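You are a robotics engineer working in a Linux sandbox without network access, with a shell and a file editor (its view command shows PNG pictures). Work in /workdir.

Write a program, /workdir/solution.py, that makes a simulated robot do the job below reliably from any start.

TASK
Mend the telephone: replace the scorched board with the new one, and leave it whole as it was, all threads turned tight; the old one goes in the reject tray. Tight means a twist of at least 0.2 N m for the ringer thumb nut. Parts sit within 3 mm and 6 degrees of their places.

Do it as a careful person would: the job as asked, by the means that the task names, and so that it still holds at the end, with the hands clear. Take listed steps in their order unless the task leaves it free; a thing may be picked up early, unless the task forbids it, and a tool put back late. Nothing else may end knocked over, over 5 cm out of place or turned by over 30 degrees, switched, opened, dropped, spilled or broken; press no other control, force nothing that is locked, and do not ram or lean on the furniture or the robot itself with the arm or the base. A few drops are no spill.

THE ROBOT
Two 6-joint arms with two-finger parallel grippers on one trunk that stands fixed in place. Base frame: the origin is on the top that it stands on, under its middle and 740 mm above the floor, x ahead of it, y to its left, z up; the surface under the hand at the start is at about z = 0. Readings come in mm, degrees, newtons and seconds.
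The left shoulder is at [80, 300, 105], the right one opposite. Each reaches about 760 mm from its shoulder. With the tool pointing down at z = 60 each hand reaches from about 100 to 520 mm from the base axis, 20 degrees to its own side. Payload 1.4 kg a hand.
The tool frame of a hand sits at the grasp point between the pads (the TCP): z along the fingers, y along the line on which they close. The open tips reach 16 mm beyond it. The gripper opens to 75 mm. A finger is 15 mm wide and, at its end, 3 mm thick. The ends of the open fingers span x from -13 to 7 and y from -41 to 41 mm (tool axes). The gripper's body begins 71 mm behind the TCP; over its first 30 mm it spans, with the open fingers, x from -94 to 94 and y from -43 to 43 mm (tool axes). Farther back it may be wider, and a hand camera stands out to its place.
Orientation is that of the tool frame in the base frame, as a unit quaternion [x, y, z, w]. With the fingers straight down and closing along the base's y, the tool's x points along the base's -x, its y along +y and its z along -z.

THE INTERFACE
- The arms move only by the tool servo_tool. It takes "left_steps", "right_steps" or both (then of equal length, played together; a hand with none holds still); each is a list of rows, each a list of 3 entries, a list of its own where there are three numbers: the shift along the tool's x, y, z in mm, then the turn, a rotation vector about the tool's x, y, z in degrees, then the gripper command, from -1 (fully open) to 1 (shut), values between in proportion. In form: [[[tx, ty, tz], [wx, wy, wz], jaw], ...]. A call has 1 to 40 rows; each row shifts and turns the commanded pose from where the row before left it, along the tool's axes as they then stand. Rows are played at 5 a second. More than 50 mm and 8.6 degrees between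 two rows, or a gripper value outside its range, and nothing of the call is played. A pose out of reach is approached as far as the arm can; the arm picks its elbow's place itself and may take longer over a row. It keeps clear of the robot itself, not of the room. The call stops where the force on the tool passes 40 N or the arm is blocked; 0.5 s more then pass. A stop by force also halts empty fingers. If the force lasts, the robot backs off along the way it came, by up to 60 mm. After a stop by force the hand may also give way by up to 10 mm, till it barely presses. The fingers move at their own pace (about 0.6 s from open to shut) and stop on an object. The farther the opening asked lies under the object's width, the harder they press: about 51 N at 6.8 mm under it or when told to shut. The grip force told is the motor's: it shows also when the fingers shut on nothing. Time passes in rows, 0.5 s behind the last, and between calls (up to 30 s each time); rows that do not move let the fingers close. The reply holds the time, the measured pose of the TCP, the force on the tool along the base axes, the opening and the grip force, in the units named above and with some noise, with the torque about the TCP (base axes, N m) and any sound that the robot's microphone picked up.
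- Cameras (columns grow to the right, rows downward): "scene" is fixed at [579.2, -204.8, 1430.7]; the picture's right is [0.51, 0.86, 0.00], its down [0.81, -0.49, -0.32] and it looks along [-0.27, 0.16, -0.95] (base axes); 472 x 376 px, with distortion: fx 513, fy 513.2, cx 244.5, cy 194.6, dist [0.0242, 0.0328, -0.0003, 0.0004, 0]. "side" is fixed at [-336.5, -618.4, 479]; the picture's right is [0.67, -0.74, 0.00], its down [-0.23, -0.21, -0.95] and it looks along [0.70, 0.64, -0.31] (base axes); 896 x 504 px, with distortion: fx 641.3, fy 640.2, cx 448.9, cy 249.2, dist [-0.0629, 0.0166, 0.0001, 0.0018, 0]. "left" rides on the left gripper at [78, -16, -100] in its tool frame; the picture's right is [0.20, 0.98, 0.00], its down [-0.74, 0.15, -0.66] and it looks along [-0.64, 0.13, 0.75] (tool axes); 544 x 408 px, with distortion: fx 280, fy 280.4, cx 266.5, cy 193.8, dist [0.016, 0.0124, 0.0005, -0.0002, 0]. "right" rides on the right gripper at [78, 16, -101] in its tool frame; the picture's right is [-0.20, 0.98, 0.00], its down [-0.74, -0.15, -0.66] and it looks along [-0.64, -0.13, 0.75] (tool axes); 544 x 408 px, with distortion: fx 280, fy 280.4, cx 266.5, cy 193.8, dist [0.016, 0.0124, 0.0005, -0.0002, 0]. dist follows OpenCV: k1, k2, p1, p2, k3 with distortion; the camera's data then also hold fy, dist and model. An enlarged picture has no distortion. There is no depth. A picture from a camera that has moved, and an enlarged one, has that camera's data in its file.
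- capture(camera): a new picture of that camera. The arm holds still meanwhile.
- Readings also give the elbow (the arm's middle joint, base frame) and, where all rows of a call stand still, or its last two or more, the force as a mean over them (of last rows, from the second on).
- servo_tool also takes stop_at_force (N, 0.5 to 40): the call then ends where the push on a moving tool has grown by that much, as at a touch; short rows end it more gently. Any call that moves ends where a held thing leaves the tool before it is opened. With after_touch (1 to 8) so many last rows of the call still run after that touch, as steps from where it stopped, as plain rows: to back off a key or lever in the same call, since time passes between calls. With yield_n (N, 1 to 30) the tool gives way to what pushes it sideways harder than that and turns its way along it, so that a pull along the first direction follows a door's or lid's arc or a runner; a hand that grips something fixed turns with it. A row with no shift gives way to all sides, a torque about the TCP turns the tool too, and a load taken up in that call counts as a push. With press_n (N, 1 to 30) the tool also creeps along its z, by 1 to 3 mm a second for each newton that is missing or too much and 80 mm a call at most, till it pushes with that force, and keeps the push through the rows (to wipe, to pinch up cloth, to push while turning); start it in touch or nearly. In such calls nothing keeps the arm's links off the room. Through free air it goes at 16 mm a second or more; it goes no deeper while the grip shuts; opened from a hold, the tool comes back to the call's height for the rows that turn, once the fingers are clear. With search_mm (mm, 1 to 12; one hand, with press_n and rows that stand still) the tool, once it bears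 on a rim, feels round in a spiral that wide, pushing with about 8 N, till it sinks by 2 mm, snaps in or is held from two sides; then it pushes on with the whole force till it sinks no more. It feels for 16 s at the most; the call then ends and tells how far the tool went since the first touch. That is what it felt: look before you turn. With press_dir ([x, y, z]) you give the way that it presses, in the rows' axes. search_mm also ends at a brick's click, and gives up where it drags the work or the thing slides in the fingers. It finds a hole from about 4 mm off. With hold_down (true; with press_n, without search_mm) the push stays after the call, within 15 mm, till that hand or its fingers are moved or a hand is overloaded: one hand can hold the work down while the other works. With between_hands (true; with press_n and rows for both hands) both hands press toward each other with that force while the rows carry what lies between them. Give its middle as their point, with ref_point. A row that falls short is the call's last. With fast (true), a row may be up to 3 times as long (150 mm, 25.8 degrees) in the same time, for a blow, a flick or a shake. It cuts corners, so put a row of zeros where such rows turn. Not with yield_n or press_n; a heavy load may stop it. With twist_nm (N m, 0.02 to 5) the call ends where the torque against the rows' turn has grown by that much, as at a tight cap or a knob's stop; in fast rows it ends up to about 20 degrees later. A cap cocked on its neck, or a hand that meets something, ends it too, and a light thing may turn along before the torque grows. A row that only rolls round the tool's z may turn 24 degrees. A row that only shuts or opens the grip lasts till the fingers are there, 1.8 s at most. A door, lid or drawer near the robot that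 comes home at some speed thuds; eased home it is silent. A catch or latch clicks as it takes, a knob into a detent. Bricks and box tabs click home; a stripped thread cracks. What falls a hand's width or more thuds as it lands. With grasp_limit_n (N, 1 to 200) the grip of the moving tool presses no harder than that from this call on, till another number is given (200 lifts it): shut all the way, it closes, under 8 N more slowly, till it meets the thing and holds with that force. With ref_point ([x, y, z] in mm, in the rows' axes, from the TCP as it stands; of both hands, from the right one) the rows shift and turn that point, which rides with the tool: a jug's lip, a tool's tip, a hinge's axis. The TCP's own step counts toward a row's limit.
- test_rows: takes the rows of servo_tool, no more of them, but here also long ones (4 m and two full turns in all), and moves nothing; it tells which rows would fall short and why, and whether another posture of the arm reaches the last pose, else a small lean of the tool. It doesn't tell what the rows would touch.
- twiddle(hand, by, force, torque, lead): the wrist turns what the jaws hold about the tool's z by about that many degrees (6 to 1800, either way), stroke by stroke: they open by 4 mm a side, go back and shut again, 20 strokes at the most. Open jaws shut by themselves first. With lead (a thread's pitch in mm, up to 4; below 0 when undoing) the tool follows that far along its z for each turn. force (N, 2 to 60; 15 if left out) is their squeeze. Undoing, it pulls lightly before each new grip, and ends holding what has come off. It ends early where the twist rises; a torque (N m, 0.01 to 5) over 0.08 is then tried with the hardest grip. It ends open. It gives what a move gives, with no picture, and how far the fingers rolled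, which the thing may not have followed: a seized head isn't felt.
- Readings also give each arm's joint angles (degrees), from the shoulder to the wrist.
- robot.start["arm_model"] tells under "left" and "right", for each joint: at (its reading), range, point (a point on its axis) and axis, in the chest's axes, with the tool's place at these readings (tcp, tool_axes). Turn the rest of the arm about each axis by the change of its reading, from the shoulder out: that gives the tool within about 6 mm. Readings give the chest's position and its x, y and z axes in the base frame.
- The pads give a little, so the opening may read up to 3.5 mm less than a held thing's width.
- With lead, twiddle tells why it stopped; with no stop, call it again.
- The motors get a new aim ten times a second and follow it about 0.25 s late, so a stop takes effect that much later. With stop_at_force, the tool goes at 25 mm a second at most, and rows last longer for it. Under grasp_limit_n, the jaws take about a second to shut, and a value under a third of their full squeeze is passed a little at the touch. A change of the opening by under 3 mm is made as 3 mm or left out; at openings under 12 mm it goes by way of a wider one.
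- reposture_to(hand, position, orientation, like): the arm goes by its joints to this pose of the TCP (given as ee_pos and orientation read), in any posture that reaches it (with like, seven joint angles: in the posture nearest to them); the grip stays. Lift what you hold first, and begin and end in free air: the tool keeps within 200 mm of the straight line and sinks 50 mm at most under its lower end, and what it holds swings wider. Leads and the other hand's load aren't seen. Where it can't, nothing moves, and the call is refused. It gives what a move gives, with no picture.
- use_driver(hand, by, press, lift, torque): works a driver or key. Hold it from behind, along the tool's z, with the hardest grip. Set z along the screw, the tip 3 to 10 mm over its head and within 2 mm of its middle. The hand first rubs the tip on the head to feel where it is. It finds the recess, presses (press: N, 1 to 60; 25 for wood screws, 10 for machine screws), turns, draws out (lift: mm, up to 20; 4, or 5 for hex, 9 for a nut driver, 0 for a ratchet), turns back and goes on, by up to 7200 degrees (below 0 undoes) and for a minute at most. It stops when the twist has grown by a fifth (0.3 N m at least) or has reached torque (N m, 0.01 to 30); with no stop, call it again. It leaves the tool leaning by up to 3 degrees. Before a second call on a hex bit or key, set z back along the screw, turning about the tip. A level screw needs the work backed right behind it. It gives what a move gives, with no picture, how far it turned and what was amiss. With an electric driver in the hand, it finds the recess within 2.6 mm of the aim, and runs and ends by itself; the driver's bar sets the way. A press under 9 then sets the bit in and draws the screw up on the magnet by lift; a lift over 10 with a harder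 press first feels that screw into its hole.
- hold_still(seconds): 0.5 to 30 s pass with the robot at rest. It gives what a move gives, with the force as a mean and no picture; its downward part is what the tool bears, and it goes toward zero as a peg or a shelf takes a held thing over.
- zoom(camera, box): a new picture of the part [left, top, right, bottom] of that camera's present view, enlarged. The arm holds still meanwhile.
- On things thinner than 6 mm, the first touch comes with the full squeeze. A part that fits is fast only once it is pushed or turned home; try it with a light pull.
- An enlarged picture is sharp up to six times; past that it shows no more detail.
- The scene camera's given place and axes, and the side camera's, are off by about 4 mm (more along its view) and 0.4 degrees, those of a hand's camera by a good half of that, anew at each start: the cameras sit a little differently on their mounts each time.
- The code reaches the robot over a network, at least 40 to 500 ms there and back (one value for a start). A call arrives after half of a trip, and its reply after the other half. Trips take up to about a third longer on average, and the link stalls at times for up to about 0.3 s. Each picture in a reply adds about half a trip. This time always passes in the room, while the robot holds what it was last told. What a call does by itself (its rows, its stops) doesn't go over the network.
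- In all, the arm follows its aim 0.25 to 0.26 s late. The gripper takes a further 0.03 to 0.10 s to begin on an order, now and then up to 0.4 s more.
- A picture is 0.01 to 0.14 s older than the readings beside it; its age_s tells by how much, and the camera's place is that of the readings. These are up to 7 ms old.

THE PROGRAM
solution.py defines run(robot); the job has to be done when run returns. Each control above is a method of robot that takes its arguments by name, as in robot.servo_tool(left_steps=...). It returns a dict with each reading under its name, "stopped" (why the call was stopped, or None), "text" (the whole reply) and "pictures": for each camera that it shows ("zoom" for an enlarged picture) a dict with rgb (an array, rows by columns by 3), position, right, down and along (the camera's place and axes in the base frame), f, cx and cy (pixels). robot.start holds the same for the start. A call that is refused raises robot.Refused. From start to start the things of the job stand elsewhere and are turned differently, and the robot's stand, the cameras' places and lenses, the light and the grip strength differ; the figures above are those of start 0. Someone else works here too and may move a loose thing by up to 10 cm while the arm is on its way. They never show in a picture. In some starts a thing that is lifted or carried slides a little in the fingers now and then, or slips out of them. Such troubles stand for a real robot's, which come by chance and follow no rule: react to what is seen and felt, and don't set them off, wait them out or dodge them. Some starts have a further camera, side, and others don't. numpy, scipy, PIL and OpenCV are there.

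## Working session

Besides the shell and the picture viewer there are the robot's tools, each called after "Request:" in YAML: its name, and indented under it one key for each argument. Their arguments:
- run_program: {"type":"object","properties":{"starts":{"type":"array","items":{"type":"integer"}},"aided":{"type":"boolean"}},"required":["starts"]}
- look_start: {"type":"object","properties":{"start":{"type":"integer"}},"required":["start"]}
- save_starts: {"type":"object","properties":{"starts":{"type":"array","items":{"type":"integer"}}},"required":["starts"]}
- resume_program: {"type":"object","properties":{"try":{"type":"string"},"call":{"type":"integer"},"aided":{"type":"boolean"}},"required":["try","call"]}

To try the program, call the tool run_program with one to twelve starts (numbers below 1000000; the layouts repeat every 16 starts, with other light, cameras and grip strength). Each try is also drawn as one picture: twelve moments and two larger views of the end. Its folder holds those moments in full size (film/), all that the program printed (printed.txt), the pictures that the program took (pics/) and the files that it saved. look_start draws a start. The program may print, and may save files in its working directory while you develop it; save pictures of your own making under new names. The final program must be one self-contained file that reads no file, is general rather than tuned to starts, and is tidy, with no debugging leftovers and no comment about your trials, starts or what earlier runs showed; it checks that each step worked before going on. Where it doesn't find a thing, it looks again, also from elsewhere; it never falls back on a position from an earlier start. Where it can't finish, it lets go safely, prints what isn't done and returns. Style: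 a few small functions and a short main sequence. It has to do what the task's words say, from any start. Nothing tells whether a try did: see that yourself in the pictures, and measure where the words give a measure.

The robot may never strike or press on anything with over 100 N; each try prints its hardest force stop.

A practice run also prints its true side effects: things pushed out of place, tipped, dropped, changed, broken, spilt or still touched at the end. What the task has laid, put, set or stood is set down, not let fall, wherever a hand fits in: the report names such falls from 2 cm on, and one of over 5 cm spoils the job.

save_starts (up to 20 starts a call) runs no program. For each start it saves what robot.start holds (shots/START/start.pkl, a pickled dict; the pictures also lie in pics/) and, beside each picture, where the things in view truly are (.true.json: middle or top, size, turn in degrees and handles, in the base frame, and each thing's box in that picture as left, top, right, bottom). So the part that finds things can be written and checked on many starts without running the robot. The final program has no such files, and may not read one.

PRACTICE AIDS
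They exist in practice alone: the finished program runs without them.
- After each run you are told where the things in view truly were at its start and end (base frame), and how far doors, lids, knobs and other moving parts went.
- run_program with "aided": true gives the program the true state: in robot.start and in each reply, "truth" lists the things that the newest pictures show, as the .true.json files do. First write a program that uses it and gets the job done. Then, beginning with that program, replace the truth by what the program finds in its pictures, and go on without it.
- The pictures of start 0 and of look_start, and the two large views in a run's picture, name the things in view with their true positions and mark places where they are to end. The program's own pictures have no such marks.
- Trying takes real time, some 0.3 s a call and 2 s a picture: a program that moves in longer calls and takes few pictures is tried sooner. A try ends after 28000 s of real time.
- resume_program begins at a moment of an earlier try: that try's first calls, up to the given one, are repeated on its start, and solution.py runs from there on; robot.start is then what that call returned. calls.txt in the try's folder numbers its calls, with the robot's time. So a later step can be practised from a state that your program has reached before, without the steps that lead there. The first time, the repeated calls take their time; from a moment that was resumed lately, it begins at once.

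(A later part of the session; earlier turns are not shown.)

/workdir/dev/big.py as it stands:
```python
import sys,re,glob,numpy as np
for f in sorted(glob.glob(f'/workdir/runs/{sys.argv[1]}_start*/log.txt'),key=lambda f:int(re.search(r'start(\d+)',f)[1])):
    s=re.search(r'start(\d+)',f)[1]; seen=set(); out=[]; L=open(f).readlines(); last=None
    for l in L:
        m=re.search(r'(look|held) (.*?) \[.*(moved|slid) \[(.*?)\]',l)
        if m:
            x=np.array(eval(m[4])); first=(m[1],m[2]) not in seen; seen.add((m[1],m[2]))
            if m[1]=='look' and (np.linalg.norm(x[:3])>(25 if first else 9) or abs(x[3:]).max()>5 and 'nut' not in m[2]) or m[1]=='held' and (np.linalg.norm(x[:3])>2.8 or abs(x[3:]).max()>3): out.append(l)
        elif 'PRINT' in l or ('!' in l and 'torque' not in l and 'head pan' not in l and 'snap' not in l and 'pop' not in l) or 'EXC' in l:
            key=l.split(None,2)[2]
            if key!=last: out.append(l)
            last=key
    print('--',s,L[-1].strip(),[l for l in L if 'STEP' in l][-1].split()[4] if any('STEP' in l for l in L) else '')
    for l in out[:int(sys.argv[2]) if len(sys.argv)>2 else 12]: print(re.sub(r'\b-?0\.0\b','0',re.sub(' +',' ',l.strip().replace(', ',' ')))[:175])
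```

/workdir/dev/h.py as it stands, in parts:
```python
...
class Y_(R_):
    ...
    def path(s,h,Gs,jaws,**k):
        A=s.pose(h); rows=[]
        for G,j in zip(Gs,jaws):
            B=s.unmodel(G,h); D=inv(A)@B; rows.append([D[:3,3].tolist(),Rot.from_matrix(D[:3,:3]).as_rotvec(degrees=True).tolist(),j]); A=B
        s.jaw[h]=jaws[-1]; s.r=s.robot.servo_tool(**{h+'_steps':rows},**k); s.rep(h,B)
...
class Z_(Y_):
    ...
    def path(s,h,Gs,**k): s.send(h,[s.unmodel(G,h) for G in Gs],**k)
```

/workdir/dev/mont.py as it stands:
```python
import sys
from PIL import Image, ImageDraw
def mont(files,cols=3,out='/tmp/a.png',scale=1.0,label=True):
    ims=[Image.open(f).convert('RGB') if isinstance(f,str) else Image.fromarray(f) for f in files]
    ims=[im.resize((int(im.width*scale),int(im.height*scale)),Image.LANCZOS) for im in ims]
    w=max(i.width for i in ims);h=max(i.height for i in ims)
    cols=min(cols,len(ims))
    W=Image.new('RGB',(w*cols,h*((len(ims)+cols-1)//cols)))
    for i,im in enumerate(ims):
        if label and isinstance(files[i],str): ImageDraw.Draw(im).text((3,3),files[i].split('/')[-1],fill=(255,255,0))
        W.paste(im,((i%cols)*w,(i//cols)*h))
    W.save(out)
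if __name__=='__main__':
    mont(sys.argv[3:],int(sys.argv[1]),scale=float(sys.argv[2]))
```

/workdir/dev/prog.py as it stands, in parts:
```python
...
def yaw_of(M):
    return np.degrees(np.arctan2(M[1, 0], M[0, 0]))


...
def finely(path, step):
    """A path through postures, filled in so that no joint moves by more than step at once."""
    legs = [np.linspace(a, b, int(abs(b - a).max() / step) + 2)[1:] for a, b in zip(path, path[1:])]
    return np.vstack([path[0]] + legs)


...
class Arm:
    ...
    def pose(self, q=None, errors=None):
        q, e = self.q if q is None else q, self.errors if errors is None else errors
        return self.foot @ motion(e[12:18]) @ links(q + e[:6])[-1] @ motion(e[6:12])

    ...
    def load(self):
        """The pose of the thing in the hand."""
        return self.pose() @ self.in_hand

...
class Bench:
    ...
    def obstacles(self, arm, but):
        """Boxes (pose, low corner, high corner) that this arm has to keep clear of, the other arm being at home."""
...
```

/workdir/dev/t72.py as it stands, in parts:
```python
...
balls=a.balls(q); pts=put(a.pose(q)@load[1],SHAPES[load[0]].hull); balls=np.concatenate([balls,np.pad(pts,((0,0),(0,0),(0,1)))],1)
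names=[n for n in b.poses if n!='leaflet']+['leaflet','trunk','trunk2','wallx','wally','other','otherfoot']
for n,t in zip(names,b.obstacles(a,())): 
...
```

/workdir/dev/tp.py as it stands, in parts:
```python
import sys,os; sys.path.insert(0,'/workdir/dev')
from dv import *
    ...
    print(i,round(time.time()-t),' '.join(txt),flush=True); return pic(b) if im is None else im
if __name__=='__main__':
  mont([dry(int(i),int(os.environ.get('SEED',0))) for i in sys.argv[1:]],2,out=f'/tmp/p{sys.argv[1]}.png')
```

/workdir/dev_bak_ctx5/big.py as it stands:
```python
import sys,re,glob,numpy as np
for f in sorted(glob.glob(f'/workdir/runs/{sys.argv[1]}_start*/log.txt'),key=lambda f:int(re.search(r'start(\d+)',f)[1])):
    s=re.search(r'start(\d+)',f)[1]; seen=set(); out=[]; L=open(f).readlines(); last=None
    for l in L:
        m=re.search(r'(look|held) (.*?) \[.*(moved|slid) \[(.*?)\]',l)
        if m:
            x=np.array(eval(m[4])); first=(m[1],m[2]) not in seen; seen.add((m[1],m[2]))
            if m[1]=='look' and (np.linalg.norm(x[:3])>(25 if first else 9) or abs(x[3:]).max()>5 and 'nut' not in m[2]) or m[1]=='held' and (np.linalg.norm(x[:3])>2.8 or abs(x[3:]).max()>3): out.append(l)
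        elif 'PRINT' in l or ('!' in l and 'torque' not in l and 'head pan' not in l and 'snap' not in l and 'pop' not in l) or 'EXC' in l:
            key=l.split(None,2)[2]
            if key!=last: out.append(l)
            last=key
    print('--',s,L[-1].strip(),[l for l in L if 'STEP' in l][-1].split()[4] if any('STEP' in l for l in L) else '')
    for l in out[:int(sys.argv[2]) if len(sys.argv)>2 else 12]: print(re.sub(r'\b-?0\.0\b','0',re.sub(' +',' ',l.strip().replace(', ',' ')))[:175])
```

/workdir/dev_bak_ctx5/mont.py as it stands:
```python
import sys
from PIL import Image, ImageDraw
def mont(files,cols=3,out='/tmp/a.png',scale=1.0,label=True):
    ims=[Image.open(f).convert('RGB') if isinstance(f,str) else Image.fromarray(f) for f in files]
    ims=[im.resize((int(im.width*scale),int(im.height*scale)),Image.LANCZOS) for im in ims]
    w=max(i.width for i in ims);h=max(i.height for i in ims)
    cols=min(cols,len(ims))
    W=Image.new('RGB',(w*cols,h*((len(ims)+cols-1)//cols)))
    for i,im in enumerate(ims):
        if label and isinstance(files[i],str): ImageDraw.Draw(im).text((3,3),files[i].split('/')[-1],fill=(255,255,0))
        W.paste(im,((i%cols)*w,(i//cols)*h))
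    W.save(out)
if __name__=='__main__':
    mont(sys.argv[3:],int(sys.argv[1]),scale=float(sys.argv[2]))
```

Request:
run_program:
  starts: [68,69,70,71,72,73,74,75,76,77,78,79]
  aided: true

```text
start 68: the program ran to its end; ended at 2094 s after 950 calls; force stops 0; side effects: none; picture: runs/046_start68/film.png
truly, at the start (base frame, mm): telephone base middle [290.0, 490.0, 16.0], turned -34.0 degrees; new board middle [198.0, 726.0, 20.0], turned -74.0 degrees; telephone keypad middle [262.0, 449.0, 41.0], turned -34.0 degrees; telephone handset middle [320.0, 533.0, 95.0], turned -34.0 degrees; telephone housing middle [290.0, 490.0, 62.0], turned -34.0 degrees; reject tray top [345.0, 50.0, 4.0], turned -90.0 degrees; cover thumb nut middle [421.0, -340.0, 8.0], turned 90.0 degrees; cover thumb nut middle [359.0, -340.0, 8.0], turned 90.0 degrees; antistatic pad middle [198.0, 725.0, 4.0], turned -77.0 degrees; tray thumb nut middle [485.0, -340.0, 8.0], turned 90.0 degrees; closure cover middle [365.0, -205.0, 22.0], turned 0.0 degrees; cover thumb nut middle [297.0, -340.0, 8.0], turned 90.0 degrees; cover thumb nut middle [235.0, -340.0, 8.0], turned 90.0 degrees; leaflet middle [629.0, -540.0, 133.0], turned -90.0 degrees; reject tray middle [345.0, 50.0, 16.0], turned -90.0 degrees
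truly, at the end (base frame, mm): telephone base middle [290.0, 489.0, 16.0], turned -34.0 degrees; new board middle [292.0, 493.0, 30.0], turned -34.0 degrees; telephone keypad middle [262.0, 448.0, 41.0], turned -34.0 degrees; telephone handset middle [321.0, 532.0, 95.0], turned -34.0 degrees; telephone housing middle [290.0, 489.0, 62.0], turned -34.0 degrees; scorched board middle [344.0, 48.0, 16.0], turned -90.0 degrees; reject tray top [345.0, 50.0, 4.0], turned -90.0 degrees; cover thumb nut middle [235.0, -340.0, 8.0], turned 90.0 degrees; cover thumb nut middle [297.0, -340.0, 8.0], turned 90.0 degrees; cover thumb nut middle [359.0, -340.0, 8.0], turned 90.0 degrees; closure cover middle [365.0, -205.0, 22.0], turned 0.0 degrees; cover thumb nut middle [421.0, -340.0, 8.0], turned 90.0 degrees; tray thumb nut middle [485.0, -340.0, 8.0], turned 90.0 degrees; antistatic pad middle [198.0, 725.0, 4.0], turned -77.0 degrees; reject tray middle [345.0, 50.0, 16.0], turned -90.0 degrees

start 69: the program ran to its end; ended at 1847 s after 1004 calls; force stops 0; side effects: none; picture: runs/046_start69/film.png
truly, at the start (base frame, mm): telephone base middle [225.0, 547.0, 16.0], turned -44.0 degrees; new board middle [181.0, 888.0, 20.0], turned -75.0 degrees; telephone keypad middle [190.0, 511.0, 41.0], turned -44.0 degrees; telephone handset middle [261.0, 585.0, 95.0], turned -44.0 degrees; telephone housing middle [225.0, 547.0, 62.0], turned -44.0 degrees; scorched board middle [228.0, 551.0, 30.0], turned -44.0 degrees; reject tray top [345.0, 250.0, 4.0], turned -90.0 degrees; reject tray middle [345.0, 250.0, 16.0], turned -90.0 degrees; cover thumb nut middle [421.0, -140.0, 8.0], turned 90.0 degrees; cover thumb nut middle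 [359.0, -140.0, 8.0], turned 90.0 degrees; tray thumb nut middle [485.0, -140.0, 8.0], turned 90.0 degrees; cover thumb nut middle [297.0, -140.0, 8.0], turned 90.0 degrees; leaflet middle [629.0, -340.0, 133.0], turned -90.0 degrees; cover thumb nut middle [235.0, -140.0, 8.0], turned 90.0 degrees; earth link middle [420.0, -555.0, 20.0], turned -90.0 degrees; desiccant cartridge middle [495.0, -555.0, 23.0], turned 90.0 degrees
truly, at the end (base frame, mm): telephone base middle [224.0, 546.0, 16.0], turned -44.0 degrees; new board middle [227.0, 549.0, 30.0], turned -44.0 degrees; telephone keypad middle [189.0, 509.0, 41.0], turned -44.0 degrees; telephone handset middle [259.0, 583.0, 95.0], turned -44.0 degrees; telephone housing middle [224.0, 546.0, 62.0], turned -44.0 degrees; scorched board middle [344.0, 251.0, 16.0], turned -90.0 degrees; reject tray top [345.0, 250.0, 4.0], turned -90.0 degrees; reject tray middle [345.0, 250.0, 16.0], turned -90.0 degrees; cover thumb nut middle [235.0, -140.0, 8.0], turned 90.0 degrees; cover thumb nut middle [297.0, -140.0, 8.0], turned 90.0 degrees; cover thumb nut middle [359.0, -140.0, 8.0], turned 90.0 degrees; cover thumb nut middle [421.0, -140.0, 8.0], turned 90.0 degrees; splice tray middle [285.0, -555.0, 5.0], turned 1.0 degrees; tray thumb nut middle [485.0, -140.0, 8.0], turned 90.0 degrees; earth link middle [420.0, -555.0, 20.0], turned -90.0 degrees; closure cover middle [365.0, -5.0, 22.0], turned 0.0 degrees

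start 70: the program ran to its end; ended at 982 s after 466 calls; force stops 0; side effects: none; picture: runs/046_start70/film.png
truly, at the start (base frame, mm): telephone base middle [315.0, -154.0, 16.0], turned -40.0 degrees; new board middle [254.0, 299.0, 20.0], turned -87.0 degrees; telephone keypad middle [282.0, -192.0, 41.0], turned -40.0 degrees; telephone handset middle [348.0, -114.0, 95.0], turned -40.0 degrees; telephone housing middle [315.0, -154.0, 62.0], turned -40.0 degrees; reject tray top [345.0, -450.0, 4.0], turned -90.0 degrees; antistatic pad middle [254.0, 299.0, 4.0], turned -90.0 degrees; reject tray middle [345.0, -450.0, 16.0], turned -90.0 degrees; leaflet middle [618.0, -45.0, 133.0], turned -86.0 degrees; closure cover middle [365.0, -705.0, 22.0], turned 0.0 degrees
truly, at the end (base frame, mm): telephone base middle [314.0, -154.0, 16.0], turned -40.0 degrees; new board middle [319.0, -150.0, 30.0], turned -40.0 degrees; bell ringer middle [382.0, 43.0, 12.0], turned 11.0 degrees; telephone keypad middle [413.0, -259.0, 21.0], turned -131.0 degrees; telephone handset middle [223.0, 24.0, 24.0], turned 62.0 degrees; ringer thumb nut middle [267.0, -313.0, 18.0], turned -47.0 degrees; ringer thumb nut middle [518.0, -398.0, 18.0], turned -42.0 degrees; telephone housing middle [92.0, -596.0, 50.0], turned -11.0 degrees; scorched board middle [345.0, -452.0, 16.0], turned -90.0 degrees; reject tray top [345.0, -450.0, 4.0], turned -90.0 degrees; reject tray middle [345.0, -450.0, 16.0], turned -90.0 degrees; leaflet middle [618.0, -45.0, 133.0], turned -86.0 degrees
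new board: the new board lies the other way round
new board: there is no clear way for the left arm
new board: there is no clear way for the left arm
new board: there is no clear way for the left arm
new board: there is no clear way for the left arm
new board: there is no clear way for the left arm
gave up on the new board; not done: put back (new board), put back (ringer), screw on (left nut), screw on (right nut), put back (keypad), snap on (housing), put back (handset)
the left hand isn't clear: there is no clear way for the left arm

start 71: the program ran to its end; ended at 1333 s after 583 calls; force stops 0; side effects: none; picture: runs/046_start71/film.png
truly, at the start (base frame, mm): telephone base middle [126.0, 576.0, 16.0], turned -33.0 degrees; new board middle [57.0, 805.0, 20.0], turned -73.0 degrees; telephone keypad middle [98.0, 534.0, 41.0], turned -33.0 degrees; telephone handset middle [155.0, 619.0, 95.0], turned -33.0 degrees; telephone housing middle [126.0, 576.0, 62.0], turned -33.0 degrees; scorched board middle [129.0, 580.0, 30.0], turned -33.0 degrees; reject tray top [245.0, 150.0, 4.0], turned -90.0 degrees; tray thumb nut middle [385.0, -240.0, 8.0], turned 90.0 degrees; leaflet middle [529.0, -440.0, 133.0], turned -90.0 degrees; reject tray middle [245.0, 150.0, 16.0], turned -90.0 degrees; closure cover middle [265.0, -105.0, 22.0], turned 0.0 degrees; leaflet middle [414.0, 505.0, 133.0], turned -89.0 degrees; cover thumb nut middle [135.0, -240.0, 8.0], turned 90.0 degrees
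truly, at the end (base frame, mm): telephone base middle [127.0, 575.0, 16.0], turned -33.0 degrees; new board middle [130.0, 579.0, 30.0], turned -33.0 degrees; bell ringer middle [160.0, 628.0, 32.0], turned -33.0 degrees; telephone keypad middle [234.0, 718.0, 21.0], turned -35.0 degrees; telephone handset middle [239.0, 398.0, 24.0], turned -104.0 degrees; ringer thumb nut middle [259.0, 18.0, 18.0], turned 71.0 degrees; ringer thumb nut middle [46.0, 683.0, 18.0], turned 42.0 degrees; telephone housing middle [-78.0, 597.0, 50.0], turned 1.0 degrees; scorched board middle [246.0, 147.0, 16.0], turned -90.0 degrees; reject tray top [245.0, 150.0, 4.0], turned -90.0 degrees; cover thumb nut middle [197.0, -240.0, 8.0], turned 90.0 degrees; cover thumb nut middle [259.0, -240.0, 8.0], turned 90.0 degrees; cover thumb nut middle [135.0, -240.0, 8.0], turned 90.0 degrees; cover thumb nut middle [321.0, -240.0, 8.0], turned 90.0 degrees; reject tray middle [245.0, 150.0, 16.0], turned -90.0 degrees; tray thumb nut middle [385.0, -240.0, 8.0], turned 90.0 degrees
new board: there is no room on the table
new board: there is no room on the table
new board: there is no room on the table
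new board: there is no room on the table
left nut: the left nut is not to be seen
left nut: the left nut is not to be seen
left nut: the fingers met something on the way to the left nut
left nut: the fingers met something on the way to the left nut
left nut: the fingers met something on the way to the left nut
left nut: the left nut is not to be seen
gave up on the left nut; not done: screw on (left nut), screw on (right nut), put back (keypad), snap on (housing), put back (handset)

start 72: the program ran to its end; ended at 1939 s after 1038 calls; force stops 0; side effects: none; picture: runs/046_start72/film.png
truly, at the start (base frame, mm): telephone base middle [276.0, 91.0, 16.0], turned -60.0 degrees; new board middle [283.0, 481.0, 20.0], turned -82.0 degrees; telephone keypad middle [233.0, 66.0, 41.0], turned -60.0 degrees; telephone handset middle [321.0, 117.0, 95.0], turned -60.0 degrees; telephone housing middle [276.0, 91.0, 62.0], turned -60.0 degrees; scorched board middle [280.0, 94.0, 30.0], turned -60.0 degrees; reject tray top [295.0, -200.0, 4.0], turned -90.0 degrees; reject tray middle [295.0, -200.0, 16.0], turned -90.0 degrees; leaflet middle [571.0, 194.0, 133.0], turned -94.0 degrees; closure cover middle [315.0, -455.0, 22.0], turned 0.0 degrees; antistatic pad middle [283.0, 481.0, 4.0], turned -85.0 degrees; cover thumb nut middle [371.0, -590.0, 8.0], turned 90.0 degrees; tray thumb nut middle [435.0, -590.0, 8.0], turned 90.0 degrees; cover thumb nut middle [309.0, -590.0, 8.0], turned 90.0 degrees
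truly, at the end (base frame, mm): telephone base middle [275.0, 92.0, 16.0], turned -59.0 degrees; new board middle [280.0, 96.0, 30.0], turned -59.0 degrees; telephone keypad middle [233.0, 66.0, 41.0], turned -59.0 degrees; telephone handset middle [319.0, 118.0, 95.0], turned -59.0 degrees; telephone housing middle [275.0, 92.0, 62.0], turned -59.0 degrees; scorched board middle [298.0, -201.0, 16.0], turned -90.0 degrees; reject tray top [295.0, -200.0, 4.0], turned -90.0 degrees; reject tray middle [295.0, -200.0, 16.0], turned -90.0 degrees; closure cover middle [315.0, -455.0, 22.0], turned 0.0 degrees; antistatic pad middle [283.0, 481.0, 4.0], turned -85.0 degrees; cover thumb nut middle [247.0, -590.0, 8.0], turned 90.0 degrees; cover thumb nut middle [185.0, -590.0, 8.0], turned 90.0 degrees; cover thumb nut middle [309.0, -590.0, 8.0], turned 90.0 degrees; leaflet middle [571.0, 194.0, 133.0], turned -94.0 degrees; cover thumb nut middle [371.0, -590.0, 8.0], turned 90.0 degrees; tray thumb nut middle [435.0, -590.0, 8.0], turned 90.0 degrees

start 73: the program ran to its end; ended at 2261 s after 979 calls; force stops 0; side effects: none; picture: runs/046_start73/film.png
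truly, at the start (base frame, mm): telephone base middle [320.0, 93.0, 16.0], turned -43.0 degrees; new board middle [283.0, 334.0, 20.0], turned -72.0 degrees; telephone keypad middle [286.0, 56.0, 41.0], turned -43.0 degrees; telephone handset middle [356.0, 131.0, 95.0], turned -43.0 degrees; telephone housing middle [320.0, 93.0, 62.0], turned -43.0 degrees; scorched board middle [324.0, 97.0, 30.0], turned -43.0 degrees; reject tray top [345.0, -350.0, 4.0], turned -90.0 degrees; reject tray middle [345.0, -350.0, 16.0], turned -90.0 degrees; antistatic pad middle [283.0, 334.0, 4.0], turned -75.0 degrees; closure cover middle [365.0, -605.0, 22.0], turned 0.0 degrees; leaflet middle [590.0, 4.0, 133.0], turned -92.0 degrees
truly, at the end (base frame, mm): telephone base middle [319.0, 94.0, 16.0], turned -42.0 degrees; new board middle [324.0, 98.0, 30.0], turned -42.0 degrees; telephone keypad middle [286.0, 58.0, 41.0], turned -42.0 degrees; telephone handset middle [353.0, 134.0, 95.0], turned -42.0 degrees; telephone housing middle [319.0, 94.0, 62.0], turned -42.0 degrees; scorched board middle [344.0, -352.0, 16.0], turned -90.0 degrees; reject tray top [345.0, -350.0, 4.0], turned -90.0 degrees; antistatic pad middle [283.0, 334.0, 4.0], turned -75.0 degrees; reject tray middle [345.0, -350.0, 16.0], turned -90.0 degrees; closure cover middle [365.0, -605.0, 22.0], turned 0.0 degrees
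housing: the housing has been moved

start 74: the program ran to its end; ended at 2168 s after 1068 calls; force stops 0; side effects: none; picture: runs/046_start74/film.png
truly, at the start (base frame, mm): telephone base middle [327.0, -112.0, 16.0], turned -82.0 degrees; new board middle [264.0, 233.0, 20.0], turned -79.0 degrees; telephone keypad middle [278.0, -119.0, 41.0], turned -82.0 degrees; telephone handset middle [379.0, -105.0, 95.0], turned -82.0 degrees; telephone housing middle [327.0, -112.0, 62.0], turned -82.0 degrees; scorched board middle [332.0, -111.0, 30.0], turned -82.0 degrees; reject tray top [345.0, -450.0, 4.0], turned -90.0 degrees; antistatic pad middle [264.0, 233.0, 4.0], turned -82.0 degrees; reject tray middle [345.0, -450.0, 16.0], turned -90.0 degrees; leaflet middle [583.0, -16.0, 133.0], turned -88.0 degrees; closure cover middle [365.0, -705.0, 22.0], turned 0.0 degrees
truly, at the end (base frame, mm): telephone base middle [325.0, -114.0, 16.0], turned -81.0 degrees; new board middle [331.0, -114.0, 30.0], turned -81.0 degrees; telephone keypad middle [276.0, -122.0, 41.0], turned -81.0 degrees; telephone handset middle [375.0, -105.0, 95.0], turned -82.0 degrees; telephone housing middle [325.0, -114.0, 62.0], turned -82.0 degrees; scorched board middle [345.0, -452.0, 16.0], turned 89.0 degrees; reject tray top [345.0, -450.0, 4.0], turned -90.0 degrees; antistatic pad middle [264.0, 233.0, 4.0], turned -82.0 degrees; reject tray middle [345.0, -450.0, 16.0], turned -90.0 degrees

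start 75: the program ran to its end; ended at 1986 s after 985 calls; force stops 0; side effects: none; picture: runs/046_start75/film.png
truly, at the start (base frame, mm): telephone base middle [312.0, 204.0, 16.0], turned -76.0 degrees; new board middle [422.0, 503.0, 20.0], turned -93.0 degrees; telephone keypad middle [264.0, 192.0, 41.0], turned -76.0 degrees; telephone handset middle [363.0, 217.0, 95.0], turned -76.0 degrees; telephone housing middle [312.0, 204.0, 62.0], turned -76.0 degrees; reject tray top [345.0, -250.0, 4.0], turned -90.0 degrees; reject tray middle [345.0, -250.0, 16.0], turned -90.0 degrees; leaflet middle [592.0, 164.0, 133.0], turned -85.0 degrees; antistatic pad middle [421.0, 503.0, 4.0], turned -96.0 degrees; closure cover middle [365.0, -505.0, 22.0], turned 0.0 degrees; tray thumb nut middle [485.0, -640.0, 8.0], turned 90.0 degrees
truly, at the end (base frame, mm): telephone base middle [311.0, 205.0, 16.0], turned -76.0 degrees; new board middle [315.0, 205.0, 30.0], turned -76.0 degrees; telephone keypad middle [261.0, 193.0, 41.0], turned -76.0 degrees; telephone handset middle [361.0, 219.0, 95.0], turned -75.0 degrees; telephone housing middle [311.0, 205.0, 62.0], turned -75.0 degrees; scorched board middle [340.0, -250.0, 16.0], turned -89.0 degrees; reject tray top [345.0, -250.0, 4.0], turned -90.0 degrees; reject tray middle [345.0, -250.0, 16.0], turned -90.0 degrees; closure cover middle [365.0, -505.0, 22.0], turned 0.0 degrees; antistatic pad middle [422.0, 503.0, 4.0], turned -96.0 degrees; leaflet middle [592.0, 164.0, 133.0], turned -85.0 degrees; cover thumb nut middle [359.0, -640.0, 8.0], turned 90.0 degrees; cover thumb nut middle [421.0, -640.0, 8.0], turned 90.0 degrees

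start 76: the program ran to its end; ended at 1907 s after 910 calls; force stops 0; side effects: none; picture: runs/046_start76/film.png
truly, at the start (base frame, mm): telephone base middle [289.0, -208.0, 16.0], turned -74.0 degrees; new board middle [181.0, 125.0, 20.0], turned -71.0 degrees; telephone keypad middle [241.0, -222.0, 41.0], turned -74.0 degrees; telephone handset middle [339.0, -194.0, 95.0], turned -74.0 degrees; telephone housing middle [289.0, -208.0, 62.0], turned -74.0 degrees; reject tray top [345.0, -450.0, 4.0], turned -90.0 degrees; reject tray middle [345.0, -450.0, 16.0], turned -90.0 degrees; antistatic pad middle [181.0, 125.0, 4.0], turned -74.0 degrees; leaflet middle [582.0, 33.0, 133.0], turned -102.0 degrees; closure cover middle [365.0, -705.0, 22.0], turned 0.0 degrees
truly, at the end (base frame, mm): telephone base middle [288.0, -209.0, 16.0], turned -75.0 degrees; new board middle [293.0, -208.0, 30.0], turned -75.0 degrees; telephone keypad middle [240.0, -223.0, 41.0], turned -75.0 degrees; telephone handset middle [339.0, -195.0, 95.0], turned -75.0 degrees; telephone housing middle [288.0, -209.0, 62.0], turned -75.0 degrees; scorched board middle [344.0, -450.0, 16.0], turned -90.0 degrees; reject tray top [345.0, -450.0, 4.0], turned -90.0 degrees; antistatic pad middle [181.0, 125.0, 4.0], turned -74.0 degrees; reject tray middle [345.0, -450.0, 16.0], turned -90.0 degrees

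start 77: the program ran to its end; ended at 2718 s after 1391 calls; force stops 0; side effects: none; picture: runs/046_start77/film.png
truly, at the start (base frame, mm): telephone base middle [350.0, 4.0, 16.0], turned -141.0 degrees; new board middle [378.0, 294.0, 20.0], turned -97.0 degrees; telephone keypad middle [318.0, 43.0, 41.0], turned -141.0 degrees; telephone handset middle [383.0, -36.0, 95.0], turned -141.0 degrees; telephone housing middle [350.0, 4.0, 62.0], turned -141.0 degrees; reject tray top [345.0, -450.0, 4.0], turned -90.0 degrees; antistatic pad middle [378.0, 294.0, 4.0], turned -100.0 degrees; reject tray middle [345.0, -450.0, 16.0], turned -90.0 degrees; leaflet middle [623.0, -125.0, 133.0], turned -94.0 degrees; closure cover middle [365.0, -705.0, 22.0], turned 0.0 degrees
truly, at the end (base frame, mm): telephone base middle [346.0, 5.0, 16.0], turned -140.0 degrees; new board middle [348.0, 1.0, 30.0], turned -141.0 degrees; bell ringer middle [384.0, -43.0, 31.0], turned -140.0 degrees; telephone keypad middle [315.0, 43.0, 41.0], turned -140.0 degrees; telephone handset middle [378.0, -35.0, 95.0], turned -140.0 degrees; ringer thumb nut middle [426.0, -10.0, 40.0], turned 134.0 degrees; ringer thumb nut middle [346.0, -77.0, 40.0], turned 37.0 degrees; telephone housing middle [346.0, 5.0, 62.0], turned -140.0 degrees; scorched board middle [344.0, -460.0, 16.0], turned 90.0 degrees; reject tray top [345.0, -450.0, 4.0], turned -90.0 degrees; antistatic pad middle [378.0, 294.0, 4.0], turned -100.0 degrees; reject tray middle [345.0, -450.0, 16.0], turned -90.0 degrees; leaflet middle [623.0, -125.0, 133.0], turned -94.0 degrees
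ringer: the ringer has been moved
left nut: the left nut doesn't find its stud

start 78: the program ran to its end; ended at 402 s after 125 calls; force stops 0; side effects: none; picture: runs/046_start78/film.png
truly, at the start (base frame, mm): telephone base middle [326.0, -52.0, 16.0], turned -115.0 degrees; new board middle [248.0, 221.0, 20.0], turned -85.0 degrees; telephone keypad middle [281.0, -31.0, 41.0], turned -115.0 degrees; telephone handset middle [374.0, -73.0, 95.0], turned -115.0 degrees; telephone housing middle [326.0, -52.0, 62.0], turned -115.0 degrees; scorched board middle [331.0, -54.0, 30.0], turned -115.0 degrees; reject tray top [295.0, -400.0, 4.0], turned -90.0 degrees; reject tray middle [295.0, -400.0, 16.0], turned -90.0 degrees; antistatic pad middle [248.0, 221.0, 4.0], turned -88.0 degrees; leaflet middle [576.0, -8.0, 133.0], turned -90.0 degrees; closure cover middle [315.0, -655.0, 22.0], turned 0.0 degrees
truly, at the end (base frame, mm): telephone base middle [326.0, -52.0, 16.0], turned -115.0 degrees; new board middle [248.0, 221.0, 20.0], turned -85.0 degrees; bell ringer middle [383.0, -77.0, 31.0], turned -115.0 degrees; telephone keypad middle [281.0, -31.0, 41.0], turned -115.0 degrees; telephone handset middle [257.0, -228.0, 24.0], turned 171.0 degrees; ringer thumb nut middle [405.0, -31.0, 40.0], turned -115.0 degrees; ringer thumb nut middle [362.0, -125.0, 40.0], turned -115.0 degrees; telephone housing middle [379.0, -201.0, 84.0], turned -133.0 degrees; scorched board middle [331.0, -54.0, 30.0], turned -115.0 degrees; reject tray top [293.0, -410.0, 4.0], turned -93.0 degrees; antistatic pad middle [248.0, 221.0, 4.0], turned -88.0 degrees; reject tray middle [293.0, -410.0, 16.0], turned -93.0 degrees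; closure cover middle [315.0, -655.0, 22.0], turned 0.0 degrees
housing: the right arm was stopped: stopped in row 10 (right hand): the held thing left the tool; the commanded pose is now the measured one
housing: the housing is not to be seen
housing: there is no room on the table
housing: there is no room on the table
housing: there is no room on the table
housing: there is no room on the table
gave up on the housing; not done: put aside (housing), put aside (keypad), put aside (left nut), put aside (right nut), put aside (ringer), reject (scorched board), put back (new board), put back (ringer), screw on (left nut), screw on (right nut), put back (keypad), snap on (housing), put back (handset)

start 79: the program ran to its end; ended at 2320 s after 1196 calls; force stops 0; side effects: none; picture: runs/046_start79/film.png
truly, at the start (base frame, mm): telephone base middle [187.0, 91.0, 16.0], turned -98.0 degrees; new board middle [219.0, 440.0, 20.0], turned -95.0 degrees; telephone keypad middle [137.0, 97.0, 41.0], turned -98.0 degrees; telephone handset middle [239.0, 84.0, 95.0], turned -98.0 degrees; telephone housing middle [187.0, 91.0, 62.0], turned -98.0 degrees; scorched board middle [192.0, 90.0, 30.0], turned -98.0 degrees; reject tray top [345.0, -150.0, 4.0], turned -90.0 degrees; leaflet middle [554.0, 292.0, 133.0], turned -104.0 degrees; closure cover middle [365.0, -405.0, 22.0], turned 0.0 degrees; reject tray middle [345.0, -150.0, 16.0], turned -90.0 degrees; antistatic pad middle [219.0, 439.0, 4.0], turned -98.0 degrees; cover thumb nut middle [421.0, -540.0, 8.0], turned 90.0 degrees; cover thumb nut middle [359.0, -540.0, 8.0], turned 90.0 degrees; tray thumb nut middle [485.0, -540.0, 8.0], turned 90.0 degrees; cover thumb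 nut middle [297.0, -540.0, 8.0], turned 90.0 degrees; cover thumb nut middle [235.0, -540.0, 8.0], turned 90.0 degrees
truly, at the end (base frame, mm): telephone base middle [184.0, 93.0, 16.0], turned -96.0 degrees; new board middle [189.0, 91.0, 30.0], turned -96.0 degrees; telephone keypad middle [134.0, 99.0, 41.0], turned -96.0 degrees; telephone handset middle [236.0, 88.0, 95.0], turned -96.0 degrees; telephone housing middle [184.0, 93.0, 62.0], turned -96.0 degrees; scorched board middle [343.0, -151.0, 16.0], turned -90.0 degrees; reject tray top [345.0, -150.0, 4.0], turned -90.0 degrees; antistatic pad middle [218.0, 441.0, 4.0], turned -97.0 degrees; closure cover middle [365.0, -405.0, 22.0], turned 0.0 degrees; reject tray middle [345.0, -150.0, 16.0], turned -90.0 degrees; cover thumb nut middle [235.0, -540.0, 8.0], turned 90.0 degrees; cover thumb nut middle [297.0, -540.0, 8.0], turned 90.0 degrees; cover thumb nut middle [359.0, -540.0, 8.0], turned 90.0 degrees; leaflet middle [554.0, 292.0, 133.0], turned -104.0 degrees; cover thumb nut middle [421.0, -540.0, 8.0], turned 90.0 degrees; tray thumb nut middle [485.0, -540.0, 8.0], turned 90.0 degrees
housing: the left arm was stopped: stopped in row 6 (left hand): the held thing left the tool; the commanded pose is now the measured one
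```

```bash
cd /workdir; python dev/big.py 046 14
```

```text
-- 68 950  2094  real 2351 cpu 227 MB 173 14
372 926 held scorched board [0.53 143] slid [-2.7 -0.2 -11.8 -0.2 0.4 -0.2] o 21.3 T[12.4 -6.3 0.8 -1.0] 0
-- 69 1004  1847  real 2101 cpu 208 MB 175 14
-- 70 466   982  real 1332 cpu 177 MB 170 8
393 840 PRINT new board: the new board lies the other way round
455 938 PRINT new board: there is no clear way for the left arm
464 972 PRINT gave up on the new board; not done: put back (new board) put back (ringer) screw on (left nut) screw on (right nut) put back (keypad) snap on (housing) put back 
465 978 PRINT the left hand isn't clear: there is no clear way for the left arm
-- 71 583  1333  real 1658 cpu 257 MB 177 10
9 20 PRINT new board: there is no room on the table
469 1059 PRINT left nut: the left nut is not to be seen
552 1251 PRINT left nut: the fingers met something on the way to the left nut
579 1323 PRINT left nut: the left nut is not to be seen
579 1323 PRINT gave up on the left nut; not done: screw on (left nut) screw on (right nut) put back (keypad) snap on (housing) put back (handset)
-- 72 1038  1939  real 2303 cpu 228 MB 173 14
34 99 held handset [0.34 143] slid [0.2 0.1 -2.8 0 -0.7 -0.1] o 33.4 T[1.4 2.8 10.6 0.2] 3
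415 891 held new board [0.54 143] slid [-0.9 0 -2.9 0 1.1 0.2] o 27.4 T[0.3 2.7 2.4 -0.4] 1
886 1736 held housing [0.41 143] slid [-1.2 0.1 -2.9 -0 -0.5 -0.1] o 21.7 T[2.0 0.5 1.3 0.3] 1
926 1809 held handset [0.33 143] slid [0.1 -0.2 -8.0 0.6 -0.9 -0.1] o 33.4 T[2.2 1.1 0.7 0.1] 2
-- 73 979  2261  real 2445 cpu 259 MB 172 14
817 1987 look housing [0.48] [-0 6.4] moved [-5.3 61.2 -0.1 0.1 -0.1 0.9] arm [0 -0 -0.2] T[-3.1 3.6 -0.1 0.7] 0
817 1987 PRINT housing: the housing has been moved
-- 74 1068  2168  real 2478 cpu 259 MB 172 14
56 154 held housing [0.47 143] slid [-1.3 -0.1 -3.0 -0.2 -0.4 -0.2] o 21.7 T[2.2 -3.4 2.7 0.2] 2
78 202 held keypad [0.58 143] slid [-0.8 -0.1 -5.6 0.1 1.1 0] o 55.5 T[1.8 -7.1 2.5 -0.2] 2
458 1017 held new board [0.58 143] slid [-3.8 0 -10.1 -0.1 0.7 0.2] o 21.3 T[-4.3 -6.0 2.2 0.1] 1
-- 75 985  1986  real 2343 cpu 214 MB 174 14
941 1916 look handset [0.39] [0 2.1] moved [22.6 0.1 0.1 0 -0 -0.6] arm [0.8 0.5 -0.2] T[-1.3 -10.1 0.1 -0.9] 0
-- 76 910  1907  real 2178 cpu 239 MB 173 14
-- 77 1391  2718  real 2986 cpu 329 MB 173 14
18 72 look tray [0.62] [2.3 4.6] moved [17.1 19.6 -0 0 0.1 -0.4] arm [4.8 3.2 -5.7] T[14.6 18.5 -0 -0.1] 0
321 680 held left nut [0.52 0.55] slid [1.5 1.2 2.2 -0.4 -0.5 0.1] o 23.3 T[-0 6.9 -0.4 -83.5] 2
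500 1113 look tray [0.71] [-0 4.3] moved [-7.2 -13.5 -0.2 0 0 -1.0] arm [-0 1.1 -0.4] T[7.4 5.0 -0.2 -1.1] 0
562 1218 look ringer [0.38] [-0 2.6] moved [-36.3 -33.2 -0.1 -0 -0 0.4] arm [-0 -0 -0.1] T[9.2 2.4 -0.1 -0.4] 0
562 1218 PRINT ringer: the ringer has been moved
761 1522 PRINT left nut: the left nut doesn't find its stud
-- 78 125   402  real 808 cpu 250 MB 272 2
33 97 held handset [0.4 143] slid [0.7 0.5 -8.4 -0.2 -2.5 -0.8] o 33.3 T[-5.1 -1.4 -0.7 -0.6] 1
54 137 ! stopped in row 10 (right hand): the held thing left the tool; the commanded pose is now the measured one []
54 137 PRINT housing: the right arm was stopped: stopped in row 10 (right hand): the held thing left the tool; the commanded pose is now the measured one
99 321 PRINT housing: the housing is not to be seen
114 354 PRINT housing: there is no room on the table
121 390 PRINT gave up on the housing; not done: put aside (housing) put aside (keypad) put aside (left nut) put aside (right nut) put aside (ringer) reject (scorched board) pu
-- 79 1196  2320  real 2647 cpu 260 MB 235 14
33 109 held handset [0.38 143] slid [0.1 0.3 -7.7 0 -0.3 -0.2] o 33.1 T[-2.2 6.2 8.2 0.5] 3
614 1230 held new board [0.51 143] slid [-0.3 -0.4 -3.4 -0.1 1.7 -0.3] o 27.3 T[12.6 -3.5 5.6 0.3] 3
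1061 2108 ! stopped in row 6 (left hand): the held thing left the tool; the commanded pose is now the measured one []
1061 2108 PRINT housing: the left arm was stopped: stopped in row 6 (left hand): the held thing left the tool; the commanded pose is now the measured one
1118 2212 look handset [0.42] [2.7 3.5] moved [-8.1 5.3 0.1 0 -0 -0.3] arm [-0.3 -0 0.3] T[-8.8 9.9 0.1 0.8] 0
```

```bash
cd /workdir; cat dev/lg.sh; grep -n "STEP" runs/046_start70/log.txt | tail -3; sh dev/lg.sh 046_start70 435 470 | cut -c1-170 | head -70
```

```text
#!/bin/sh
# lg.sh run from to : brief log
awk -v a=${2:-0} -v b=${3:-99999} '$1+0>=a && $1+0<=b || $1+0==0' /workdir/runs/$1/log.txt | grep -v "head pan" | grep -v "${4:-jaws\|press\|settle}" | sed 's/, / /g; s/  */ /g; s/-0\.0/0/g; s/\b0\.0\b/0/g' | cut -c1-170
321: 339   742  ==== STEP 6 put_aside ringer real 1107 cpu 118
343: 362   777  ==== STEP 7 reject scorched board real 1138 cpu 123
368: 385   815  ==== STEP 8 put_back new board real 1173 cpu 129
 0 0 survey
 435 917 line_up
 436 917 held new board [0.5 0.44] slid [-0.1 0.1 0 0 0.1 -0.1] o 21.4 T[5.0 -0.8 1.5 0.3] 1
 436 917 look base [0.38] [] moved [-0.2 0.5 -0.1 0 0 -0.1] arm [0.1 -0.1 -0.2] T[6.5 -0.4 -0.1 0] 0
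 449 932 touch_down 0.4
 450 932 held new board [0.47 0.46] slid [0 -0.1 0 0 0 0.1] o 21.4 T[5.0 -0.7 0.4 0.1] 0
 450 932 misfit [0.4 0.1 0.8]
 452 934 withdraw new board
 454 938 inspect new board
 455 938 look base [0.39] [5.2 5.3] moved [1.0 0.7 0.1 -0.3 -0.1 -0.2] arm [0.3 0 0.2] T[7.6 0.3 0.1 -0.2] 0
 455 938 misfit [3.4 0.3 1.4]
 455 938 reach_for new board right tilt0
 455 938 train base
 455 938 PRINT new board: there is no clear way for the left arm
 455 938 back_off
 457 948 back_off
 458 950 reach_for new board right tilt0
 458 950 train base
 458 950 PRINT new board: there is no clear way for the left arm
 458 950 back_off
 459 956 back_off
 460 957 reach_for new board right tilt0
 460 957 train base
 460 957 PRINT new board: there is no clear way for the left arm
 460 957 back_off
 461 963 back_off
 462 964 reach_for new board right tilt0
 462 964 train base
 462 964 PRINT new board: there is no clear way for the left arm
 462 964 back_off
 463 970 back_off
 464 972 reach_for new board right tilt0
 464 972 train base
 464 972 PRINT new board: there is no clear way for the left arm
 464 972 PRINT gave up on the new board; not done: put back (new board) put back (ringer) screw on (left nut) screw on (right nut) put back (keypad) snap on (housing) put
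 464 972 leave
 464 972 back_off
 465 978 PRINT the left hand isn't clear: there is no clear way for the left arm
 465 978 back_off
 466 982 DONE
 466 982 real 1332 cpu 177 MB 170
```

```bash
cd /workdir; sh dev/lg.sh 046_start70 385 436 | cut -c1-170 | head -50; ls runs/046_start70 runs/046_start70/dbg | grep -v "^v0[0-3]" | head -70 | tr '\n' ' '
```

```text
 0 0 survey
 385 815 look scorched board [0.53] [3.0 3.0] moved [0.4 -0.6 0.3 -0.1 0 0] arm [-0.2 0 0.3] T[5.9 5.2 0.3 0] 0
 385 815 ==== STEP 8 put_back new board real 1173 cpu 129
 385 815 reach_for new board left tilt18
 385 815 train new board
 386 815 fingers left [0.67] [0.2 -2.0 -0.7 0 0 0]
 389 826 look new board [0.45] [0 3.7] moved [0.3 -0.2 0 0 0 -0.2] arm [2.4 -4.7 0.4] T[1.7 3.6 0 -179.3] 0
 391 832 look new board [0.45] [3.9 4.0] moved [-0.2 0 0 0 0 -0.1] arm [2.6 2.9 0.5] T[1.9 3.6 0 -179.4] 0
 392 840 sights 79 [61.3 117.3] 113
 393 840 look new board [0.42] [3.9 4.0] moved [0 0.5 0 0 0 0.2] arm [0.6 -1.7 -0.9] T[1.9 3.2 0 -179.2] 0
 393 840 PRINT new board: the new board lies the other way round
 393 840 back_off
 395 844 back_off
 396 845 plan_places new board
 396 845 reach_for new board left tilt0
 396 845 train new board
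 397 857 sights 100 [51.7 105.2] 101
 398 857 look new board [0.57] [5.9 5.8] moved [1.0 0.9 -0.1 0 -0.1 -0.2] arm [0.1 -0.1 -0.2] T[3.0 4.1 -0.1 0.6] 0
 400 860 look new board [0.56] [5.8 5.9] moved [-0.4 0.1 0 0 0 0] arm [0.1 -0.5 0.1] T[2.5 4.2 0 0.7] 0
 402 862 look new board [0.57] [6.4 6.4] moved [0.3 -0.3 0.1 0.1 0 0] arm [0.2 -0.1 0.2] T[2.8 3.9 0.1 0.7] 0
 406 867 look new board [0.54] [6.1 6.2] moved [0 -0.5 0.1 0 0 0] arm [0 0 0.1] T[2.8 3.4 0.1 0.7] 0
 406 867 lift
 409 871 held new board [0.54 0.53] slid [-0.1 0 0.1 0 0 0] o 27.4 T[3.1 3.2 1.0 -0.4] 0
 409 871 carry
 410 875 set_down
 411 875 held new board [0.56 0.56] slid [-0.1 0 0 0 0 0] o 27.4 T[5.1 2.3 3.9 0] 1
 411 875 clutter 0
 414 880 touch_down 2.1
 416 882 withdraw new board
 419 887 look new board [0.59] [6.6 6.7] moved [-0.4 1.2 0.2 0 0 0] arm [0.1 0.2 2.0] T[4.1 4.7 0.2 0.5] 0
 419 887 reach_for new board left tilt24
 419 887 train new board
 420 892 sights 106 [28.8 110.6] 86
 421 892 look new board [0.57] [5.8 5.7] moved [0.2 0 0.2 0 -0.1 -0.2] arm [0.8 -0.2 0.1] T[4.3 4.7 0.2 0.4] 0
 423 894 look new board [0.56] [5.6 5.8] moved [-0.1 0.1 0 0 0 -0.1] arm [-0.2 -0.1 0] T[4.1 4.9 0 0.3] 0
 425 897 look new board [0.56] [7.0 7.0] moved [-0.4 -0.3 0 0 -0.1 0.1] arm [-0.9 0 0.3] T[3.7 4.6 0 0.4] 0
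 428 901 look new board [0.58] [7.6 7.6] moved [0 -0.9 0.1 0 0 0] arm [0 0.1 0.1] T[3.7 3.6 0.1 -0.6] 0
 428 901 lift
 431 905 held new board [0.54 0.55] slid [0 0 0 0 0 0] o 21.4 T[3.8 4.2 1.7 -0.5] 1
 431 905 lower_onto_base
 431 905 approach
 432 911 sights 96 [7.3 54.9] 54
 433 911 held new board [0.52 0.52] slid [0 0 0 0 0 0] o 21.4 T[5.8 1.1 1.6 0.4] 1
 433 911 look base [0.39] [2.6 2.5] moved [0.7 0 0 0 0 -0.1] arm [0.1 -0.2 -0.1] T[6.8 -0.9 0 0.1] 0
 433 911 carry
 435 917 line_up
 436 917 held new board [0.5 0.44] slid [-0.1 0.1 0 0 0.1 -0.1] o 21.4 T[5.0 -0.8 1.5 0.3] 1
 436 917 look base [0.38] [] moved [-0.2 0.5 -0.1 0 0 -0.1] arm [0.1 -0.1 -0.2] T[6.5 -0.4 -0.1 0] 0
runs/046_start70: calls.txt dbg film film.png log.txt moves.pkl pics printed.txt solution.py state0.pkl state1.pkl state2.pkl state3.pkl state4.pkl state5.pkl state6.pkl state7.pkl state8.pkl stateT393.pkl stateT455.pkl stateT458.pkl stateT460.pkl stateT462.pkl  runs/046_start70/dbg: v0400_newboard.jpg v0400_newboard.pkl v0402_newboard.jpg v0402_newboard.pkl v0406_newboard.jpg v0406_newboard.pkl v0409_held_newboard.jpg v0409_held_newboard.pkl v0411_held_newboard.jpg v0411_held_newboard.pkl v0419_newboard.jpg v0419_newboard.pkl v0421_newboard.jpg v0421_newboard.pkl v0423_newboard.jpg v0423_newboard.pkl v0425_newboard.jpg v0425_newboard.pkl v0428_newboard.jpg v0428_newboard.pkl v0431_held_newboard.jpg v0431_held_newboard.pkl v0433_base.jpg v0433_base.pkl v0433_held_newboard.jpg v0433_held_newboard.pkl v0436_base.jpg v0436_base.pkl v0436_held_newboard.jpg v0436_held_newboard.pkl v0450_held_newboard.jpg v0450_held_newboard.pkl v0455_base.jpg v0455_base.pkl 
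```

```bash
cd /workdir/dev; cat > t73.py <<'E'
import sys,os; sys.path.insert(0,'/workdir/dev')
from tp import *
def why(b,a,q,load=None):
    balls=a.balls(q)
    if load: pts=put(a.pose(q)@load[1],SHAPES[load[0]].hull); balls=np.concatenate([balls,np.pad(pts,((0,0),(0,0),(0,1)))],1)
    names=[n for n in b.poses if n!='leaflet']+['leaflet','trunk','trunk2','wallx','wally','other','otherfoot']
    for n,t in zip(names,b.obstacles(a,())): 
        G=gap(balls,*t)
        if G.min()<30: print('  ',n,G.round())
    print('   own',gap(balls[:, ARM_BALLS:], a.foot, (-56, -56, 0), (56, 56, 220)).round()); print('   floor',((balls[...,2]-balls[...,3]).min(1)-45).round())
if __name__=='__main__':
    b,k,n=pickle.load(open('/workdir/runs/046_start70/stateT457.pkl' if 0 else sys.argv[1],'rb'))
    print({n:(M[:3,3].round().tolist(),round(float(yaw_of(M)))) for n,M in b.poses.items()}, b.walls)
    for a in b.arms: print(a.side,a.q.round(),a.home.round(),a.trained,a.pose()[:3,3].round())
    a=b.arms[0]; why(b,a,finely([a.goal,a.home],5))
E
ls ../runs/046_start70/stateT*; python3 t73.py ../runs/046_start70/stateT458.pkl
```

```text
../runs/046_start70/stateT393.pkl
../runs/046_start70/stateT455.pkl
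../runs/046_start70/stateT458.pkl
../runs/046_start70/stateT460.pkl
../runs/046_start70/stateT462.pkl
{'tray': ([350.0, -457.0, 0.0], -90), 'pad': ([257.0, 297.0, 0.0], 94), 'base': ([320.0, -159.0, 0.0], -40), 'leaflet': ([636.0, -47.0, 0.0], -86), 'handset': ([228.0, 22.0, 0.0], 62), 'housing': ([96.0, -602.0, 0.0], -11), 'keypad': ([417.0, -265.0, 0.0], -131), 'left nut': ([271.0, -318.0, 0.0], 131), 'right nut': ([523.0, -405.0, 0.0], 145), 'ringer': ([388.0, 40.0, 0.0], 12), 'scorched board': ([350.0, -458.0, 4.0], -90), 'new board': ([326.0, -157.0, 18.0], -41)} [730.   370.45]
left [-60.  53.  26.  79.   9. -17.] [ -0. -32. 105.  80.   0.   0.] True [ 322. -143.  127.]
right [  1. -32. 105.  80.  -1.   0.] [  0. -32. 105.  80.   0.   0.] True [ 231. -305.  224.]
   wally [131. 121. 112. 101.  91.  81.  71.  62.  53.  40.  27.  17.   8.   2.  -1.  -2.  -1.   4.  10.]
   own [321. 305. 287. 269. 252. 234. 216. 199. 182. 165. 148. 132. 117. 102.  88.  74.  60.  47.  36.]
   floor [ 66.  85. 103. 111. 117. 123. 128. 132. 135. 138. 139. 140. 140. 139. 137. 134. 130. 125. 120.]
```

```bash
cd /workdir; ls runs/046_start70/pics | head -8; python dev/mont.py 2 1.3 runs/046_start70/pics/*scene.png 2>/dev/null; sh dev/lg.sh 046_start71 0 30 | head -40
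```

```text
000_left.json
000_left.png
000_right.json
000_right.png
000_scene.json
000_scene.png
000_side.json
000_side.png
 0 0 survey
 9 20 {'tray': [244.2 146.5 -90.3] 'pad': [58.0 802.5 -73.3] 'new board': [58.1 802.5 -72.9] 'base': [126.7 573.1 -33.6] 'leaflet': [426.6 498.7 -88.8]} [ 610. 1020.]
 9 20 ==== STEP 0 bring_near new board real 27 cpu 6
 9 20 plan_places new board
 9 20 PRINT new board: there is no room on the table
 9 20 back_off
 10 35 back_off
 11 36 plan_places new board
 11 36 PRINT new board: there is no room on the table
 11 36 back_off
 12 46 back_off
 13 48 plan_places new board
 13 48 PRINT new board: there is no room on the table
 13 48 back_off
 14 57 back_off
 15 59 plan_places new board
 15 59 PRINT new board: there is no room on the table
 15 59 back_off
 16 68 back_off
 17 70 plan_places new board
 17 70 ==== STEP 1 put_aside handset real 395 cpu 79
 17 70 reach_for handset left tilt12
 17 70 train base
 18 70 fingers left [0.62] [2.0 3.0 0 -0.1 0.1 0]
 20 104 look base [0.64] [5.5 9.8] moved [-0.5 0.4 0 0 0 -0.3] arm [6.4 2.1 0.5] T[1.7 -1.6 0 -0.9] 0
 22 111 look base [0.6] [8.5 9.0] moved [0 -0.5 0.1 0 0 0] arm [3.6 1.3 3.4] T[1.7 -2.1 0.1 -0.9] 0
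 24 117 look base [0.52] [7.5 7.8] moved [0 0.5 0.1 0 0 0] arm [1.5 0.3 0.9] T[1.6 -1.6 0.1 -0.9] 0
 26 122 look tray [0.76] [6.2 6.2] moved [1.5 -1.8 0 0 0 0] arm [-0.8 -0.1 -0.1] T[5.0 -2.6 0 -0.3] 0
 27 132 sights 110 [142.9 245.9] 186
 28 132 look base [0.55] [8.1 8.1] moved [-1.4 -1.8 0 0 0 0.2] arm [-0.3 0.1 0.1] T[0.2 -3.3 0 -0.7] 0
 30 135 look base [0.55] [8.0 8.1] moved [1.0 0.2 -0.1 0 0 -0.2] arm [-0.3 0.1 0.1] T[1.2 -3.1 -0.1 -0.9] 0
```

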